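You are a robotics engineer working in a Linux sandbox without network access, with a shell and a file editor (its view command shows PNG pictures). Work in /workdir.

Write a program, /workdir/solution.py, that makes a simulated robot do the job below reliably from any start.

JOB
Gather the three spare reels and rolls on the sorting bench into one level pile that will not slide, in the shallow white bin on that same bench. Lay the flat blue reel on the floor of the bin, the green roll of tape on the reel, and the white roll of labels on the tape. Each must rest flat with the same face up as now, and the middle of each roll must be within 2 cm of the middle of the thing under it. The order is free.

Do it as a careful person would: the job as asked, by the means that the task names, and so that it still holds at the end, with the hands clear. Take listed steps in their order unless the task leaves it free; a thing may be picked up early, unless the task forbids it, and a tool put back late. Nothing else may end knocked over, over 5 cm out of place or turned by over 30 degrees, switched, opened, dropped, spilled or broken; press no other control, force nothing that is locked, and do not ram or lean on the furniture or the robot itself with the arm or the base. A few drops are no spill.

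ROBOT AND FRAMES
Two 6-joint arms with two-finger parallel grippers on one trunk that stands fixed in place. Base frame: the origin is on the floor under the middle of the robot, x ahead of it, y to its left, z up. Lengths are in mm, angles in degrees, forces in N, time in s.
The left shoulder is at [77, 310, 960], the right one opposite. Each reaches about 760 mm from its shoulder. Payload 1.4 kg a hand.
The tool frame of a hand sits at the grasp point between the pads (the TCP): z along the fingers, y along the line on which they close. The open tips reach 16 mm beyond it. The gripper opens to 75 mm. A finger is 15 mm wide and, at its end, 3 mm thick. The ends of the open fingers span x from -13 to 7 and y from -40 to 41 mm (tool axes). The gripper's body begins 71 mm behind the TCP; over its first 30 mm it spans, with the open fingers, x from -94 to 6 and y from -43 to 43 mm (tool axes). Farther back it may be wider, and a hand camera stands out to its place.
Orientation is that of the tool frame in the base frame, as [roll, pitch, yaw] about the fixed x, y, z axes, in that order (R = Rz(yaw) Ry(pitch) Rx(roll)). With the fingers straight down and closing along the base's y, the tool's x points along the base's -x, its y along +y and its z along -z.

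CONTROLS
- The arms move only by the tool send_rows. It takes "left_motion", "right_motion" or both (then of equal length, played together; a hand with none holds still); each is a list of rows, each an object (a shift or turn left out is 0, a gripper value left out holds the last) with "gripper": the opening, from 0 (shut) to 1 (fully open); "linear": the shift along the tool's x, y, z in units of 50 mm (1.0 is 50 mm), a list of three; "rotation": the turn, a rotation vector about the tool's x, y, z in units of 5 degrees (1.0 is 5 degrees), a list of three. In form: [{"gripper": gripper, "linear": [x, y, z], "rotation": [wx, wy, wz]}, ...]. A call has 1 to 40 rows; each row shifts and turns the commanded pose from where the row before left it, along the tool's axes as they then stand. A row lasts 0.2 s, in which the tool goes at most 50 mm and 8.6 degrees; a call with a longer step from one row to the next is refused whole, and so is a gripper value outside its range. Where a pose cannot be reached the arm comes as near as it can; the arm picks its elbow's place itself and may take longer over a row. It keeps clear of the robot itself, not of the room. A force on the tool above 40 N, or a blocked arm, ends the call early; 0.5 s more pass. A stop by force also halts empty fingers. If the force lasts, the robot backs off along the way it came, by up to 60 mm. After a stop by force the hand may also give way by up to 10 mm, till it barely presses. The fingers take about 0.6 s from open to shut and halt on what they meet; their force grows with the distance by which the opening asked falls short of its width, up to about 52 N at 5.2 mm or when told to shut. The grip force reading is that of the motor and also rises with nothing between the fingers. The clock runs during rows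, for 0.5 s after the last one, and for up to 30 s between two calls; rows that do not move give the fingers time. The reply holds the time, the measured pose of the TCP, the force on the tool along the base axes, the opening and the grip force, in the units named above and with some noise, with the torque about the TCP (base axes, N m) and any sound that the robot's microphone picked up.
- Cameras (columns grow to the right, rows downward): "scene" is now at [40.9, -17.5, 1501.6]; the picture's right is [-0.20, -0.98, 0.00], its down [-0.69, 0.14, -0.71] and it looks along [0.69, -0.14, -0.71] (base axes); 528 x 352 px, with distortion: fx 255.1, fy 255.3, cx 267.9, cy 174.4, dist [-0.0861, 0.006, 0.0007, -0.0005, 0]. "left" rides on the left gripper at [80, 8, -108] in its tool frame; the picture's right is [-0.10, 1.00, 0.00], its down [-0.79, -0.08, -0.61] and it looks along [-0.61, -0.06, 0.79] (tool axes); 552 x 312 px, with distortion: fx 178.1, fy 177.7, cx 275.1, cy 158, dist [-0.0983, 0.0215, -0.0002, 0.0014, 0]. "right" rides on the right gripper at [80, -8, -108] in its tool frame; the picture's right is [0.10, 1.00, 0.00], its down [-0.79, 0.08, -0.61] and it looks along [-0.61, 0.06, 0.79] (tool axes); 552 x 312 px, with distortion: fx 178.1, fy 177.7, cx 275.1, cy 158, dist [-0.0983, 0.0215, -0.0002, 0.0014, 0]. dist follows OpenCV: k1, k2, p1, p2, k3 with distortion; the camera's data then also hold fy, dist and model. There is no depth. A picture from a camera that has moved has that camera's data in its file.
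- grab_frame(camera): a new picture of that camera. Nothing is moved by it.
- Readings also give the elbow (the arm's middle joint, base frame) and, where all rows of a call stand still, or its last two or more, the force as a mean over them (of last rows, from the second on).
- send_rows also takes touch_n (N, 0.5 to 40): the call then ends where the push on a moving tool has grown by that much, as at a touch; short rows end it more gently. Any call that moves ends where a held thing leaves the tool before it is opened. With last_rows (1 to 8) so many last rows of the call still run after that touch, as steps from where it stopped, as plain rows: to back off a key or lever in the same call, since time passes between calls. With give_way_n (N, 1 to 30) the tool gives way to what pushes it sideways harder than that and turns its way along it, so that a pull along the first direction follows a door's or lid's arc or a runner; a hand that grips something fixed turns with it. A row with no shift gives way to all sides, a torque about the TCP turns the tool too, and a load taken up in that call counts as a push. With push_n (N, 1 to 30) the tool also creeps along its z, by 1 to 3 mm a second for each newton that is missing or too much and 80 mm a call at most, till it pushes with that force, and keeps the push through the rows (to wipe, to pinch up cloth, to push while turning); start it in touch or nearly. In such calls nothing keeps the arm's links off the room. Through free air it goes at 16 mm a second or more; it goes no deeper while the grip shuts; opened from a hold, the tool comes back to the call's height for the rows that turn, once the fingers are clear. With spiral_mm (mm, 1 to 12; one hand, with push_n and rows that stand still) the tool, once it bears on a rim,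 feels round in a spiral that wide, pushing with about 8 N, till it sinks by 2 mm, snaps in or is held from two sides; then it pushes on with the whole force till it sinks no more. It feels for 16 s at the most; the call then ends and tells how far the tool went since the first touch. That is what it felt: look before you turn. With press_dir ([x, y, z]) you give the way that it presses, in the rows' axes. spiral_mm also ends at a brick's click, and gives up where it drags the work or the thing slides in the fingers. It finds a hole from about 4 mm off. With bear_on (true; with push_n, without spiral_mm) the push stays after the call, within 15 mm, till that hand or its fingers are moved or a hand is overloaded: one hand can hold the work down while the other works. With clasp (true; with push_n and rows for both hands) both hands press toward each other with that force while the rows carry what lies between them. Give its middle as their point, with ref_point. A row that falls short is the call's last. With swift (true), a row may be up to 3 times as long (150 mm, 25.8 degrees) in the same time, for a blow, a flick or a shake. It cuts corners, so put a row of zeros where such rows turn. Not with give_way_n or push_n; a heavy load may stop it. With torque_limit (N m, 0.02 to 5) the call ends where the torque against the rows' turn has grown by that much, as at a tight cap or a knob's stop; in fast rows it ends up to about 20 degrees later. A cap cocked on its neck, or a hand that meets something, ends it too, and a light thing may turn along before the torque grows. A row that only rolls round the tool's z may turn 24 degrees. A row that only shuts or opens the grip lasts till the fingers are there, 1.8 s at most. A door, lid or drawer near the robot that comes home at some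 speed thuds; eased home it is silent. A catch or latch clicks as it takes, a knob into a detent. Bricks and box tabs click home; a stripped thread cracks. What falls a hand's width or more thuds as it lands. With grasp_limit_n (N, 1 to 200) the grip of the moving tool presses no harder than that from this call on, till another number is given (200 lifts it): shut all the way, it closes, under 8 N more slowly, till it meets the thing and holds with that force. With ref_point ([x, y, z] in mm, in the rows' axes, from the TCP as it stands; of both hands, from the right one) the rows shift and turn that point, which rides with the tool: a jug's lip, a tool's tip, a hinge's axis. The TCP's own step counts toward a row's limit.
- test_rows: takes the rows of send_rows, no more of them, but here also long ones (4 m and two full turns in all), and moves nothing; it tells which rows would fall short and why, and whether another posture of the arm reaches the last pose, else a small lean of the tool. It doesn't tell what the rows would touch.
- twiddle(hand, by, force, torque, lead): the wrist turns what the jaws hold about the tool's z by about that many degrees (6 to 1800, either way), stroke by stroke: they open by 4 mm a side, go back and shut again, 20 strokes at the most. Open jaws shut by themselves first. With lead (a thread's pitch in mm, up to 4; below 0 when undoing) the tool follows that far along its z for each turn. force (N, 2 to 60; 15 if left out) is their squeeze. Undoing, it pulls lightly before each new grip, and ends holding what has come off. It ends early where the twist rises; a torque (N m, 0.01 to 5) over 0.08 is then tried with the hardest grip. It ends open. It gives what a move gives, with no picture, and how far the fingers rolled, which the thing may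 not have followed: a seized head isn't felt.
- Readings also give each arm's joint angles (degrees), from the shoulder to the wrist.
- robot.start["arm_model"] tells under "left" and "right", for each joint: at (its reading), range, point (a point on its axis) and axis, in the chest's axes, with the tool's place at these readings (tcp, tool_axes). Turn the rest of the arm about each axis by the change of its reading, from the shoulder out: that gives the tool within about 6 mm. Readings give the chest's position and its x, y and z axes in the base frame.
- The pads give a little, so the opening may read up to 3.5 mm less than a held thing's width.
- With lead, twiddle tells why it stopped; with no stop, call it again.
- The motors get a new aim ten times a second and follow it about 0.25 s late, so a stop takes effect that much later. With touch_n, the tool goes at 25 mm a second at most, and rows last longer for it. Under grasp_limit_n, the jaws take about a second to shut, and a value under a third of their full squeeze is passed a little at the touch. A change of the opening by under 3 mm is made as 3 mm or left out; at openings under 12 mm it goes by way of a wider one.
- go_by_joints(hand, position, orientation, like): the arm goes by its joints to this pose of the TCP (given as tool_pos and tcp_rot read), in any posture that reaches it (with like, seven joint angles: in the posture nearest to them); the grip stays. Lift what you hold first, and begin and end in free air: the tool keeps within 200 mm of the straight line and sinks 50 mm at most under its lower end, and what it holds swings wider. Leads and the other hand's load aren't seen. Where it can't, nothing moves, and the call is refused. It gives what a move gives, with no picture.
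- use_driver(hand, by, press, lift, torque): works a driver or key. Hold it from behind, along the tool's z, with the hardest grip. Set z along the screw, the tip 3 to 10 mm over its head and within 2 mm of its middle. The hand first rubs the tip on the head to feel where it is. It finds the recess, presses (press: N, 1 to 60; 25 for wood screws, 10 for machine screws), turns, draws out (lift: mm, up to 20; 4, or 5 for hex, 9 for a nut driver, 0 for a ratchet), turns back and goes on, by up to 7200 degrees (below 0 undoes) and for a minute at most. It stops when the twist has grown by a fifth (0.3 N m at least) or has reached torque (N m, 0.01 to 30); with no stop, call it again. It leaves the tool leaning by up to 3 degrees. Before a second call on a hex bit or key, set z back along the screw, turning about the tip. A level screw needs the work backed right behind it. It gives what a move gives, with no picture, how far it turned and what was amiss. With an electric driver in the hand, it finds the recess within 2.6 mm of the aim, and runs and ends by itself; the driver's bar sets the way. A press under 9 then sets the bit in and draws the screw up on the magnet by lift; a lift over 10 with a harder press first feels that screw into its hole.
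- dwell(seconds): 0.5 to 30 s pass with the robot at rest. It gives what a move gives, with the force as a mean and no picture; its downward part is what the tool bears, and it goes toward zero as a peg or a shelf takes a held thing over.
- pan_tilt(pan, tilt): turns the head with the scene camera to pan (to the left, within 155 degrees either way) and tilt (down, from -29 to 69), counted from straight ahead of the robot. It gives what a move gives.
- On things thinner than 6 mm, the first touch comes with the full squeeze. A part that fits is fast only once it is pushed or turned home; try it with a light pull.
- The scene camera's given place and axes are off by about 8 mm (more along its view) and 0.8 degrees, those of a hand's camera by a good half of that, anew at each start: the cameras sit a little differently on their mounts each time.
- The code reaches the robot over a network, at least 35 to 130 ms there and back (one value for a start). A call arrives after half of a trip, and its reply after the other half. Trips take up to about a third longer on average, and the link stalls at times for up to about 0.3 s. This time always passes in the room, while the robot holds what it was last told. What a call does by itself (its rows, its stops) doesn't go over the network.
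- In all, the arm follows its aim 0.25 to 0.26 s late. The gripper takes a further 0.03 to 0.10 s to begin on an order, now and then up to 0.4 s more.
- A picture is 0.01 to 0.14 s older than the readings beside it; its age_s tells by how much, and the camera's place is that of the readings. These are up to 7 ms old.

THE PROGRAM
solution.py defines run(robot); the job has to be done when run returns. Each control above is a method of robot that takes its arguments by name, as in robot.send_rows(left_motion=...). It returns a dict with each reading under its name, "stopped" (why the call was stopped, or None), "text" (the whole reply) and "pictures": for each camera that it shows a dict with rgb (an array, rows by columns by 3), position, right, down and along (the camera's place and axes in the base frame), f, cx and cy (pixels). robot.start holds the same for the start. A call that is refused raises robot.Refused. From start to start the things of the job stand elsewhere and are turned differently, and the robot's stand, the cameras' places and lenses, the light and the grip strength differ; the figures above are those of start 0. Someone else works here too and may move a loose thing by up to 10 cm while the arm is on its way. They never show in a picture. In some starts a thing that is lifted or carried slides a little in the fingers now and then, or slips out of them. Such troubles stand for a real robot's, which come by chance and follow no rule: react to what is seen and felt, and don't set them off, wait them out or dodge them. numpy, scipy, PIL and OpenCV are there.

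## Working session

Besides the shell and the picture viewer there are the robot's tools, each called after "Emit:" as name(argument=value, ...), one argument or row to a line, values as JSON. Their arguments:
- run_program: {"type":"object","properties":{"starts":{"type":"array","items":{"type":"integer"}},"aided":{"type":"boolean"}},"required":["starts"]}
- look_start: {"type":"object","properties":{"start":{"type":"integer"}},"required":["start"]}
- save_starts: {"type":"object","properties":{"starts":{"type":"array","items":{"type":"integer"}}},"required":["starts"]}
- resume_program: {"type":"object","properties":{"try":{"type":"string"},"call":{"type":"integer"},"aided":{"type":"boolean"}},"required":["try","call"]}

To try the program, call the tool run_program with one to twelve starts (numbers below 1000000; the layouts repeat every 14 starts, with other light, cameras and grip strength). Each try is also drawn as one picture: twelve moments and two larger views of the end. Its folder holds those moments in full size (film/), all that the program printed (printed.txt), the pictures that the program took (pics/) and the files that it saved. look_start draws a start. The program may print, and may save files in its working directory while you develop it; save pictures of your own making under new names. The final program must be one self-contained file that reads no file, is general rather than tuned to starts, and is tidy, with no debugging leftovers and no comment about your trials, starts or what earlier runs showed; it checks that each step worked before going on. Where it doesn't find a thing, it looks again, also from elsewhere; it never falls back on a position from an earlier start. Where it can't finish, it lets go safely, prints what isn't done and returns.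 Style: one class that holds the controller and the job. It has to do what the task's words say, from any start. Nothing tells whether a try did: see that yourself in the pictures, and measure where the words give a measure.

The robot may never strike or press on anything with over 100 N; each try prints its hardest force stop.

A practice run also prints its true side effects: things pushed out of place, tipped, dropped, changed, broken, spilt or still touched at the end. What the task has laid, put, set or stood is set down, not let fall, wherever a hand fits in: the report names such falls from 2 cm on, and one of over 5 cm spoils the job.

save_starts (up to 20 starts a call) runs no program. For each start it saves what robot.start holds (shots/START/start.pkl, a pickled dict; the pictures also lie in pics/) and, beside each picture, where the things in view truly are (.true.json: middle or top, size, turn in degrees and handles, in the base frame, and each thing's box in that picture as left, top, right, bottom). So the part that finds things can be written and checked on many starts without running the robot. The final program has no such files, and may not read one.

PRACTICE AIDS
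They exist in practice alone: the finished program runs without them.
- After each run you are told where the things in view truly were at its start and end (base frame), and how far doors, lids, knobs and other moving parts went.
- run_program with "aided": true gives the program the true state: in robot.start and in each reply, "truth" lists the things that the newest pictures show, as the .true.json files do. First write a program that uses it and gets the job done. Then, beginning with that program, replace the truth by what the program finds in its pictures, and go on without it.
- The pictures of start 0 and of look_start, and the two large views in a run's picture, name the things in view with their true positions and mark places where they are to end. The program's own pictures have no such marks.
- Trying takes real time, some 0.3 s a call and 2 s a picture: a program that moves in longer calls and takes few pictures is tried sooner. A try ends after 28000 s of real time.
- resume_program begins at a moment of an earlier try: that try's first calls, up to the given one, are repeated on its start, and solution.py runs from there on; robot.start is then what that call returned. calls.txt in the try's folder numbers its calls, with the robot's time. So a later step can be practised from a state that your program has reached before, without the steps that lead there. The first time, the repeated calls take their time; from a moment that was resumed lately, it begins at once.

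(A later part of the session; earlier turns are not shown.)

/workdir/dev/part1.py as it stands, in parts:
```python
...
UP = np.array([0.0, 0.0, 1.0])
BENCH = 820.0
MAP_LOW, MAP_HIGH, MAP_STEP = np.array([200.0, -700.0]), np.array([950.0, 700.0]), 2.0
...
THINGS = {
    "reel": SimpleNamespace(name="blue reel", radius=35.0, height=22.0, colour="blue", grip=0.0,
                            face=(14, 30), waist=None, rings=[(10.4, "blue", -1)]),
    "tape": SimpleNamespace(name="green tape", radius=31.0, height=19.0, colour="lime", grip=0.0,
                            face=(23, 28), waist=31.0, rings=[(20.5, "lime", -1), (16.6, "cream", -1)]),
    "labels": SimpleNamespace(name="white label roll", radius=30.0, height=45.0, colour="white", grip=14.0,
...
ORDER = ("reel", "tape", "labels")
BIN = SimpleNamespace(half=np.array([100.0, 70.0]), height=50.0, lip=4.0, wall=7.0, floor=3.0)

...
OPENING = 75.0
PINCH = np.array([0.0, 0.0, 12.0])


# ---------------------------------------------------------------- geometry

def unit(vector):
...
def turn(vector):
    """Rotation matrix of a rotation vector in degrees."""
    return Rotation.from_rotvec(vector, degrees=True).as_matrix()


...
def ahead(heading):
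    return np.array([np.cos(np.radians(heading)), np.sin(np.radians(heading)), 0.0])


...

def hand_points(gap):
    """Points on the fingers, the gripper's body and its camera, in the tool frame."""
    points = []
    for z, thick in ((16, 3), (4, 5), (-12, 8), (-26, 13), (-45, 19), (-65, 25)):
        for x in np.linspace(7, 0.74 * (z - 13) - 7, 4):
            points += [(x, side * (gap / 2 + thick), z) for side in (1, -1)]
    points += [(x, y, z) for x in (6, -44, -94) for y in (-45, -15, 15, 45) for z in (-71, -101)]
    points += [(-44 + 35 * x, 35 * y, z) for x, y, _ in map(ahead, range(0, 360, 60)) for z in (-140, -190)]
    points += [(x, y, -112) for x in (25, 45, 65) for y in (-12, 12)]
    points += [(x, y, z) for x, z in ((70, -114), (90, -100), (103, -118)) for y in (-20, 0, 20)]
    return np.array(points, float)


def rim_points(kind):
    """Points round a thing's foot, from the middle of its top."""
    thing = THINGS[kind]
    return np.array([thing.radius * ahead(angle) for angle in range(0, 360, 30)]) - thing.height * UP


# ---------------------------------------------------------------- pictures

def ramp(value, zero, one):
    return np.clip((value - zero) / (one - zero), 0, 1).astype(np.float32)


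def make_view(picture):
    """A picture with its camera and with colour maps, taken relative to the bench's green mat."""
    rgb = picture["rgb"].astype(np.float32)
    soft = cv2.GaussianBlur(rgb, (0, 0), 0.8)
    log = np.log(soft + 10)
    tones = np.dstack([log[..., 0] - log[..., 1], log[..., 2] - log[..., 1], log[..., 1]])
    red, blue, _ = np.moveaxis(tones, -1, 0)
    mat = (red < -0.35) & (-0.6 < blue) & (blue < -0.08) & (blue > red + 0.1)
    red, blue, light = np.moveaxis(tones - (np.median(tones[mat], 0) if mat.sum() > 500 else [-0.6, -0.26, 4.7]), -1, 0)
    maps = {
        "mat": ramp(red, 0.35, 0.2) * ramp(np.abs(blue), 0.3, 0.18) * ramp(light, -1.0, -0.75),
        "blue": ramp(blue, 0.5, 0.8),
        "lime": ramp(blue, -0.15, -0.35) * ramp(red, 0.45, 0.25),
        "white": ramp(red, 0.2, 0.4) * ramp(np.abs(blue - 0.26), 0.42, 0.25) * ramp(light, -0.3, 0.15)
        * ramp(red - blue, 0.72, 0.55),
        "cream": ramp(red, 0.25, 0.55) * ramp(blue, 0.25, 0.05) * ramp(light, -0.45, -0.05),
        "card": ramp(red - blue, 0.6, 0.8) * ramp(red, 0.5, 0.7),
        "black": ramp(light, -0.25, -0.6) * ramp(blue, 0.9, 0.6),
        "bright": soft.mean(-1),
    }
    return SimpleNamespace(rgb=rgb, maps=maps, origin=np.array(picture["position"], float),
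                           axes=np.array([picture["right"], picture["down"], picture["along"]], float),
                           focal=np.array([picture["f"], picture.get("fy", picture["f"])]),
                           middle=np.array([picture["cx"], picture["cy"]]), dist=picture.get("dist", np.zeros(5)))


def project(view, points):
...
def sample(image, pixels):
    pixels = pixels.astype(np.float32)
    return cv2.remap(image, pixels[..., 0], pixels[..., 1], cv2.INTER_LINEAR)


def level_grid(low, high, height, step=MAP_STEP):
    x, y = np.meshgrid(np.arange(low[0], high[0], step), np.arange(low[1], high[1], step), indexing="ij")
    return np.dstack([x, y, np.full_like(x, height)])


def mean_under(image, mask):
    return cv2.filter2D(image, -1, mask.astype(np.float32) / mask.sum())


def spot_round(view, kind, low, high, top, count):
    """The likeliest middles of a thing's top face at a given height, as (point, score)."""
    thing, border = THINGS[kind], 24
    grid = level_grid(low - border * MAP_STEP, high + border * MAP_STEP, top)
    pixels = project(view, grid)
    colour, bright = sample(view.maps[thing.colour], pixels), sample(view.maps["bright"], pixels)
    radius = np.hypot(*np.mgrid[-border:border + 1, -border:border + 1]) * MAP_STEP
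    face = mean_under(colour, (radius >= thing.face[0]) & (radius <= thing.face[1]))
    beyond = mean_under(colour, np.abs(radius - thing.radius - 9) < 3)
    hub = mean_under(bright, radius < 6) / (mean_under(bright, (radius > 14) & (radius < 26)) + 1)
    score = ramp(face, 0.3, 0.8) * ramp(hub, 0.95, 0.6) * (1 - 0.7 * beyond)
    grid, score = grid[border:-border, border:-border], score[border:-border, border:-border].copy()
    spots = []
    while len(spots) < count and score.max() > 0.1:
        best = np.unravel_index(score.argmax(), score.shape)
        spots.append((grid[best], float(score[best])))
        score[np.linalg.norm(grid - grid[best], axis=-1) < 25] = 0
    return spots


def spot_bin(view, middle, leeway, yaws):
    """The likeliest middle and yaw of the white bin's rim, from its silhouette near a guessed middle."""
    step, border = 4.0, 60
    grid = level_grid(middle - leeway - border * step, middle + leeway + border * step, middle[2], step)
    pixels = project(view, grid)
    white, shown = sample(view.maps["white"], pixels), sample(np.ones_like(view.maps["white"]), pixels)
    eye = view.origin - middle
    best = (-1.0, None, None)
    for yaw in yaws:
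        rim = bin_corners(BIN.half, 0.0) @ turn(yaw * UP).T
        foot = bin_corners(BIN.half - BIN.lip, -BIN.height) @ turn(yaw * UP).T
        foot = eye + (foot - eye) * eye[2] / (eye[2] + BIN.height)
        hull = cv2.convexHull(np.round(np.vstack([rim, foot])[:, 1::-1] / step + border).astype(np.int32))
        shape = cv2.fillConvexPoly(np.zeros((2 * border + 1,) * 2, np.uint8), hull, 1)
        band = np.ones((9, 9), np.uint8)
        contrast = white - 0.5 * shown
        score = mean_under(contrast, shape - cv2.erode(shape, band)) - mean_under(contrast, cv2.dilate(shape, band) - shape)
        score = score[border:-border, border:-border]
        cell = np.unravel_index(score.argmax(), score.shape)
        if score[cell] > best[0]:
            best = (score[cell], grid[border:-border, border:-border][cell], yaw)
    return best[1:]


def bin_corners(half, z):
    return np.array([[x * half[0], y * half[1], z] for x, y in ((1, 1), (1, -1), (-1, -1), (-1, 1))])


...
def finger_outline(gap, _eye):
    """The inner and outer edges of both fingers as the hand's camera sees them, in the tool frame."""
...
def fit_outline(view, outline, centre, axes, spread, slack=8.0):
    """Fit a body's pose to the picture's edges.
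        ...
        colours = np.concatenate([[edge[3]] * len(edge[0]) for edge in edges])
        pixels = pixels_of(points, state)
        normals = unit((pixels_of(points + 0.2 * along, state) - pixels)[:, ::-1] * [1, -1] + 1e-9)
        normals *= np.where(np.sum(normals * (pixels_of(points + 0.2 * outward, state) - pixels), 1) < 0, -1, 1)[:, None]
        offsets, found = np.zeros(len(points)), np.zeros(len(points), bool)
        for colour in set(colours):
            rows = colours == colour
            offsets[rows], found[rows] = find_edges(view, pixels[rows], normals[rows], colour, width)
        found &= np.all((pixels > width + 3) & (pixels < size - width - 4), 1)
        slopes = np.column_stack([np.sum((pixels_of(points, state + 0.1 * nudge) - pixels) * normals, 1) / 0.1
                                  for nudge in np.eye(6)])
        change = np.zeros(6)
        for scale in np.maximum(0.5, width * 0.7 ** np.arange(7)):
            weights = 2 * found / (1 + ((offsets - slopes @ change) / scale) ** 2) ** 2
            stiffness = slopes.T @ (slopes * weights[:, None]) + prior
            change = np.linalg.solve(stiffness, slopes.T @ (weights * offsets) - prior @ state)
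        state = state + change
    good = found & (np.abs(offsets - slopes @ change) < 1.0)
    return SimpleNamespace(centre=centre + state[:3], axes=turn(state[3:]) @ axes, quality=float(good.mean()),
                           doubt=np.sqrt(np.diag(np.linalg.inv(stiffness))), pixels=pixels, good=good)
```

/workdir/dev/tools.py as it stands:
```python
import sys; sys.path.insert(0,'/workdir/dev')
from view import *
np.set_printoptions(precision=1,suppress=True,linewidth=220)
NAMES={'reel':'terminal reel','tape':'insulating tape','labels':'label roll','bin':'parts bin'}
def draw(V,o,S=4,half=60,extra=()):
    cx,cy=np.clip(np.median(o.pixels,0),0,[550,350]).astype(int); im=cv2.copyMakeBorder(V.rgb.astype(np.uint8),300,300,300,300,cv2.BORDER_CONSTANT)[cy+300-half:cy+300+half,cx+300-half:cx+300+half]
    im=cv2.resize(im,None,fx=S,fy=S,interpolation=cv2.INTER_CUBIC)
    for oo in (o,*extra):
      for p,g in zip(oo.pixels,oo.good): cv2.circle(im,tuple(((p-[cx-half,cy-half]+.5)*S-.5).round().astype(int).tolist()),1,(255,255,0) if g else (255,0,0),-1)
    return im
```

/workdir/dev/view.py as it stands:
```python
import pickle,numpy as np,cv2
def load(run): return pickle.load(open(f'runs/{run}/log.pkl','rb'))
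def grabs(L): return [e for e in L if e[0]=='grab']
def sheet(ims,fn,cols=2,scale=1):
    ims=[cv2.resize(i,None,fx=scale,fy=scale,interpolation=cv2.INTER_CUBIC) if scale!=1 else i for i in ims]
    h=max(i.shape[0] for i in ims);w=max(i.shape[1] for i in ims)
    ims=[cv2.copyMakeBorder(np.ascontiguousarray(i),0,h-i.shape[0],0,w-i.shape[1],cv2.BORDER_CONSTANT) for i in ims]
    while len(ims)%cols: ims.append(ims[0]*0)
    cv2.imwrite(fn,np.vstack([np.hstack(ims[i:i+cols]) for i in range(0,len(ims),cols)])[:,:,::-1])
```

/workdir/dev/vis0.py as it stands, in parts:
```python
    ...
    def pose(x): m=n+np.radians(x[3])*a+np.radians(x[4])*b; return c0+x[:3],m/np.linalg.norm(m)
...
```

```bash
cd /workdir; python3 - <<'E'
s=open('dev/part1.py').read()
s=s.replace('half=np.array([100.0, 70.0]), height=50.0, lip=4.0, wall=7.0, floor=3.0','half=np.array([103.5, 73.5]), height=50.0, lip=4.5, wall=7.0, floor=3.0')
s=s.replace('''PINCH = np.array([0.0, 0.0, 12.0])
''','''PINCH = np.array([0.0, 0.0, 12.0])
SQUEEZE = 25.0
TILTS = range(15, 51, 5)
SWINGS = (0, 15, -15, 30, -30, 45, -45, 60, -60, 75, -75)
''')
old=s[s.index('def hand_points(gap):'):s.index('def rim_points(kind):')]
new='''def finger_points(gap, side):
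    """Points on one finger's inner and outer faces, in the tool frame."""
    sections = ((16, 3), (4, 5), (-12, 8), (-26, 13), (-45, 19), (-65, 25))
    return np.array([(x, side * (gap / 2 + y), z) for z, thick in sections for y in (0, thick)
                     for x in np.linspace(7, 0.74 * (z - 13) - 7, 3)])


def hand_points(gap):
    """Points on the fingers, the gripper's body and its camera, in the tool frame."""
    body = [(x, y, z) for x in (6, -44, -94) for y in (-45, -15, 15, 45) for z in (-71, -101)]
    wrist = [(-44 + 35 * x, 35 * y, z) for x, y, _ in map(ahead, range(0, 360, 60)) for z in (-140, -190)]
    stalk = [(x, y, -112) for x in (25, 45, 65) for y in (-12, 12)]
    camera = [(x, y, z) for x, z in ((70, -114), (90, -100), (103, -118)) for y in (-20, 0, 20)]
    return np.vstack([finger_points(gap, 1), finger_points(gap, -1), body, wrist, stalk, camera])


'''
s=s.replace(old,new)
old=s[s.index('def rim_points(kind):'):s.index('# ---------------------------------------------------------------- pictures')]
new='''def rim_points(kind):
    """Points round a thing's top and foot, from the middle of its top."""
    thing = THINGS[kind]
    return np.array([thing.radius * ahead(angle) - z * UP for angle in range(0, 360, 30) for z in (0, thing.height)])


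def grasp_position(kind, top, axes):
    """Where the TCP stands to pinch a thing's sides, with the tips clear of what it rests on."""
    thing = THINGS[kind]
    tips_below_pinch = -(axes @ [7.0, 0.0, 4.0])[2]
    return top + (4.5 + thing.grip + tips_below_pinch - thing.height) * UP - axes @ PINCH


def apart(a, b):
    """Level distance between points."""
    return np.linalg.norm((a - b)[..., :2], axis=-1)


'''
s=s.replace(old,new)
s=s.replace('''    return SimpleNamespace(rgb=rgb, maps=maps, origin=np.array(picture["position"], float),
                           axes=np.array([picture["right"], picture["down"], picture["along"]], float),
''','''    return SimpleNamespace(rgb=rgb, maps=maps, shown=np.ones(rgb.shape[:2], np.float32),
                           origin=np.array(picture["position"], float),
                           axes=np.array([picture["right"], picture["down"], picture["along"]], float),
''')
s=s.replace('''def level_grid(''','''def hide(view, points):
    """Mark the part of the picture that a body in front of the camera covers."""
    hull = cv2.convexHull(np.round(project(view, points)).astype(np.int32))
    cv2.fillConvexPoly(view.shown, hull, 0)
    cv2.polylines(view.shown, [hull], True, 0, 4)


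def level_grid(''')
s=s.replace('''    score = ramp(face, 0.3, 0.8) * ramp(hub, 0.95, 0.6) * (1 - 0.7 * beyond)
''','''    hollow = np.maximum(ramp(hub, 0.95, 0.6), ramp(mean_under(colour, radius < 8), 0.6, 0.2))
    score = ramp(face, 0.3, 0.8) * hollow * (1 - 0.7 * beyond)
''')
s=s.replace('''    white, shown = sample(view.maps["white"], pixels), sample(np.ones_like(view.maps["white"]), pixels)
''','''    contrast = sample((view.maps["white"] - 0.5) * view.shown, pixels)
''')
s=s.replace('''        contrast = white - 0.5 * shown
''','')
s=s.replace('''        found &= np.all((pixels > width + 3) & (pixels < size - width - 4), 1)
''','''        shown = np.all((pixels > 5) & (pixels < size - 6), 1) & (sample(view.shown, pixels[None])[0] > 0.5)
        found &= shown & np.all((pixels > width + 3) & (pixels < size - width - 4), 1)
''')
s=s.replace('''quality=float(good.mean()),
                           doubt''','''quality=good.sum() / max(shown.sum(), 0.6 * len(good)),
                           doubt''')
s+='''

def find_round(view, kind, low, high, top, spread):
    """Fitted poses of what may be a thing within a level window, each with a score."""
    fits = []
    for point, score in spot_round(view, kind, low, high, top, 3):
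        fit = fit_outline(view, partial(round_outline, kind), point, np.eye(3), spread)
        fit = fit_outline(view, partial(round_outline, kind), fit.centre, fit.axes, spread, 4.0)
        fit.score = score * fit.quality
        fits.append(fit)
    return fits


def find_fingers(view, gap):
    """Fit the open fingers in a view that is given in the tool frame."""
    points, _, outward = (np.vstack([edge[i] for edge in finger_outline(gap, None)]) for i in range(3))
    shifts = np.mgrid[-12:13:2, -12:13:2, -16:17:4].reshape(3, -1).T.astype(float)
    inside, outside = (sample(view.maps["black"], project(view, points + way * outward + shifts[:, None]))
                       for way in (-1.5, 1.5))
    shift = shifts[(inside - outside).mean(1).argmax()]
    return fit_outline(view, partial(finger_outline, gap), shift, np.eye(3), [6, 6, 8, 0.01, 0.01, 0.01], 3.0)


def bin_points(pose):
    """The corners of the bin's rim and foot."""
    return pose.centre + np.vstack([bin_corners(BIN.half, 0.0), bin_corners(BIN.half, -BIN.height)]) @ pose.axes.T


def beyond_rim(pose, points):
    """Level distance of points outside the bin's outer edge, negative within it."""
    excess = np.abs((points - pose.centre) @ pose.axes)[..., :2] - BIN.half
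    return np.linalg.norm(np.maximum(excess, 0), axis=-1) + np.minimum(excess.max(-1), 0)


def map_fixtures(view):
    """Distance maps of the bench's edge and of the tall and low things on it, but for what the view hides."""
    def seen(image, height):
        return sample(image, project(view, level_grid(MAP_LOW, MAP_HIGH, BENCH + height))) > 0.5

    def tidy(mask, size):
        return cv2.morphologyEx(mask.astype(np.uint8), cv2.MORPH_OPEN, np.ones((size, size), np.uint8))

    def distance_to(mask):
        return cv2.distanceTransform((mask == 0).astype(np.uint8), cv2.DIST_L2, 5) * MAP_STEP

    mat = tidy(seen(view.maps["mat"], 0), 15)
    bench = cv2.fillConvexPoly(np.zeros_like(mat), cv2.convexHull(cv2.findNonZero(mat)), 1)
    covered = 1 - view.maps["mat"]
    boxes = cv2.morphologyEx(np.maximum(view.maps["blue"], view.maps["card"]), cv2.MORPH_CLOSE, np.ones((9, 9), np.uint8))
    tall = tidy(bench & seen(covered, 0) & seen(boxes, 50) & seen(boxes, 100), 9)
    low = tidy(bench & seen(covered * view.shown, 0) & seen(covered * view.shown, 15), 7)
    return SimpleNamespace(edge=distance_to(bench == 0), solids=[(distance_to(tall), 135.0), (distance_to(low), 45.0)])


def map_cells(points):
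    """Indices of points in the maps of the bench."""
    cells = np.round((np.clip(points[..., :2], MAP_LOW, MAP_HIGH - MAP_STEP) - MAP_LOW) / MAP_STEP).astype(int)
    return cells[..., 0], cells[..., 1]
'''
open('dev/part1.py','w').write(s)
E
cat > dev/t7.py <<'E'
from tools import *; from part1 import *
T=[]
for s in range(14):
    d=pickle.load(open(f'shots/{s}/start.pkl','rb'))
    for h in ('left','right'):
        V=make_view(d['pictures'][h]); R=Rotation.from_euler('xyz',d[h+'_tcp_rot'],degrees=True).as_matrix(); p=np.array(d[h+'_tool_pos'])
        V.origin=(V.origin-p)@R; V.axes=V.axes@R
        f=find_fingers(V,d[h+'_finger_gap']); print(s,h,V.origin,f.centre,'%.2f'%f.quality,f.doubt[:3],end=' | ')
    print()
for run in ('004_start0','004_start3','004_start5','004_start10'):
    G=grabs(load(run)); g=G[0]; V=make_view(g[2]['pictures']['scene'])
    gr=level_grid(MAP_LOW,MAP_HIGH,870,4.); w=cv2.blur(sample(V.maps['white'],project(V,gr)),(33,33)); c=gr[np.unravel_index(w.argmax(),w.shape)]; c,y=spot_bin(V,c,70,range(0,180,5)); b=fit_outline(V,bin_outline,c,turn(y*UP),[15,15,4,.5,.5,4],10)
    tb=g[4]['parts bin']; print(run,'bin',b.centre-tb['centre'],tb['yaw'],y,np.degrees(np.arctan2(b.axes[1,0],b.axes[0,0])),b.quality)
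    tops={}
    for kind,t in THINGS.items():
        F=find_round(V,kind,MAP_LOW,MAP_HIGH,820+t.height,[10,10,1,.5,.5,.1]); f=max(F,key=lambda f:f.score); tops[kind]=f.centre
        print('  ',kind,f.centre-g[4][NAMES[kind]]['centre'],[round(x.score,2) for x in F])
    hide(V,bin_points(b))
    for k in tops: hide(V,tops[k]+rim_points(k))
    M=map_fixtures(V)
    im=sample(V.rgb,project(V,level_grid(MAP_LOW,MAP_HIGH,820))).astype(np.uint8)
    for m,c in ((M.edge>0,(255,255,255)),(M.solids[1][0]==0,(255,255,0)),(M.solids[0][0]==0,(255,0,0))):
        cv2.drawContours(im,cv2.findContours(m.astype(np.uint8),cv2.RETR_LIST,cv2.CHAIN_APPROX_NONE)[0],-1,c,1)
    T.append(im[::-1,::-1])
sheet(T,'/tmp/h.png',2,1.3)
E
python3 dev/t7.py
```

```text
0 left [  79.4    7.7 -108.4] [0.7 2.  2.5] 0.88 [0.2 0.1 0.7] | 0 right [  80.3   -8.2 -106.9] [-3.7 -7.5 -0.7] 1.00 [0.2 0.1 0.6] | 
1 left [  79.1    7.9 -108.2] [ 0.4 -1.9 -0. ] 0.86 [0.2 0.1 0.7] | 1 right [  80.6   -8.2 -107.1] [-0.5 -2.8  3.4] 0.98 [0.2 0.1 0.6] | 
2 left [  80.1    7.7 -108.5] [-3.6 -3.2 -6. ] 0.89 [0.2 0.1 0.7] | 2 right [  79.5   -7.3 -106.8] [ 2.5 -0.3 -4.7] 1.00 [0.2 0.1 0.6] | 
3 left [  79.9    8.3 -108.3] [ 3.5  3.5 -3.8] 0.88 [0.2 0.1 0.6] | 3 right [  79.9   -8.7 -106.5] [ 1.  -5.7 -7.3] 0.88 [0.2 0.1 0.7] | 
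4 left [  79.9    7.5 -108.4] [-2.6 -3.4  5.5] 0.95 [0.2 0.1 0.6] | 4 right [  79.8   -7.3 -106.8] [-3.7  0.6  3.5] 0.98 [0.2 0.1 0.6] | 
5 left [  79.6    7.6 -108.5] [ 5.3  5.7 -8.3] 0.88 [0.2 0.1 0.5] | 5 right [  80.3   -7.6 -106.9] [-0.8  1.8  5.4] 0.95 [0.2 0.1 0.7] | 
6 left [  79.3    8.4 -108.5] [-0.8 -2.1 -1.1] 0.95 [0.2 0.1 0.6] | 6 right [  80.2   -8.4 -106.6] [-3.3  1.4 -5.3] 0.89 [0.2 0.1 0.6] | 
7 left [  80.     8.  -108.3] [-0.7 -1.8 -3.9] 0.91 [0.2 0.1 0.6] | 7 right [  79.6   -7.2 -106.9] [ 1.3 -3.1  0.1] 0.89 [0.2 0.1 0.6] | 
8 left [  79.8    7.8 -108.3] [0.8 3.5 1. ] 0.55 [0.4 0.2 0.9] | 8 right [  79.4   -7.4 -106.7] [ 3.2 -5.1  5.1] 0.80 [0.2 0.1 0.7] | 
9 left [  79.4    7.6 -108.1] [ 5.   2.7 -3.3] 0.96 [0.2 0.1 0.6] | 9 right [  80.3   -7.3 -107. ] [ 3.6 -3.4  0.6] 0.71 [0.2 0.1 0.6] | 
10 left [  79.5    7.9 -108.3] [-6.1 -1.9  0.5] 0.80 [0.2 0.1 0.7] | 10 right [  80.4   -8.  -107.3] [-2.9  3.4 11.1] 0.96 [0.2 0.1 0.6] | 
11 left [  79.6    8.5 -108.8] [ 5.4 -0.1 -6.9] 0.86 [0.2 0.1 0.7] | 11 right [  80.2   -8.6 -106.4] [-5.6 -1.7  6.7] 0.98 [0.2 0.1 0.6] | 
12 left [  79.4    7.9 -108.4] [-0.3 -0.1  1.8] 0.93 [0.2 0.1 0.6] | 12 right [  80.6   -8.2 -106.8] [-1.5  2.8 -1. ] 0.95 [0.2 0.1 0.6] | 
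13 left [  80.1    7.4 -108.6] [-3.2 -5.3  2.1] 0.89 [0.2 0.1 0.7] | 13 right [  79.7   -6.9 -106.7] [3.7 1.1 2.5] 1.00 [0.2 0.1 0.6] | 
004_start0 bin [ 4.7 17.1 34.4] 89.0 90 88.43922354061367 0.975
   reel [12.6 22.  11. ] [np.float64(0.58), np.float64(0.17), np.float64(0.15)]
   tape [ 6.9 13.8 10.1] [np.float64(0.27)]
   labels [14.3 12.2 23.2] [np.float64(0.79), np.float64(0.16), np.float64(0.1)]
004_start3 bin [-1.8  6.6 34.6] -99.0 80 80.12746631649118 1.0
   reel [ 9.2  7.1 11.3] [np.float64(0.6), np.float64(0.06), np.float64(0.06)]
   tape [ 5.6  6.3 10.3] [np.float64(0.39)]
   labels [-0.4  4.7 23.2] [np.float64(0.79), np.float64(0.21), np.float64(0.17)]
004_start5 bin [-15.  -11.7  25.4] -158.0 20 21.268235380397964 0.95
   reel [-13.8 -13.2  10.9] [np.float64(0.44), np.float64(0.18), np.float64(0.1)]
   tape [-11.1 -12.9  10.1] [np.float64(0.51)]
   labels [-15.2 -11.5  22.6] [np.float64(0.8), np.float64(0.04), np.float64(0.08)]
004_start10 bin [-1.9 -1.4 26.4] -91.0 90 89.1178855695407 1.0
   reel [-2.7 -0.7 10.8] [np.float64(0.63), np.float64(0.23), np.float64(0.15)]
   tape [-2.5 -2.1 10. ] [np.float64(0.71)]
   labels [ 1.2 -0.1 22.7] [np.float64(0.8), np.float64(0.07), np.float64(0.08)]
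```

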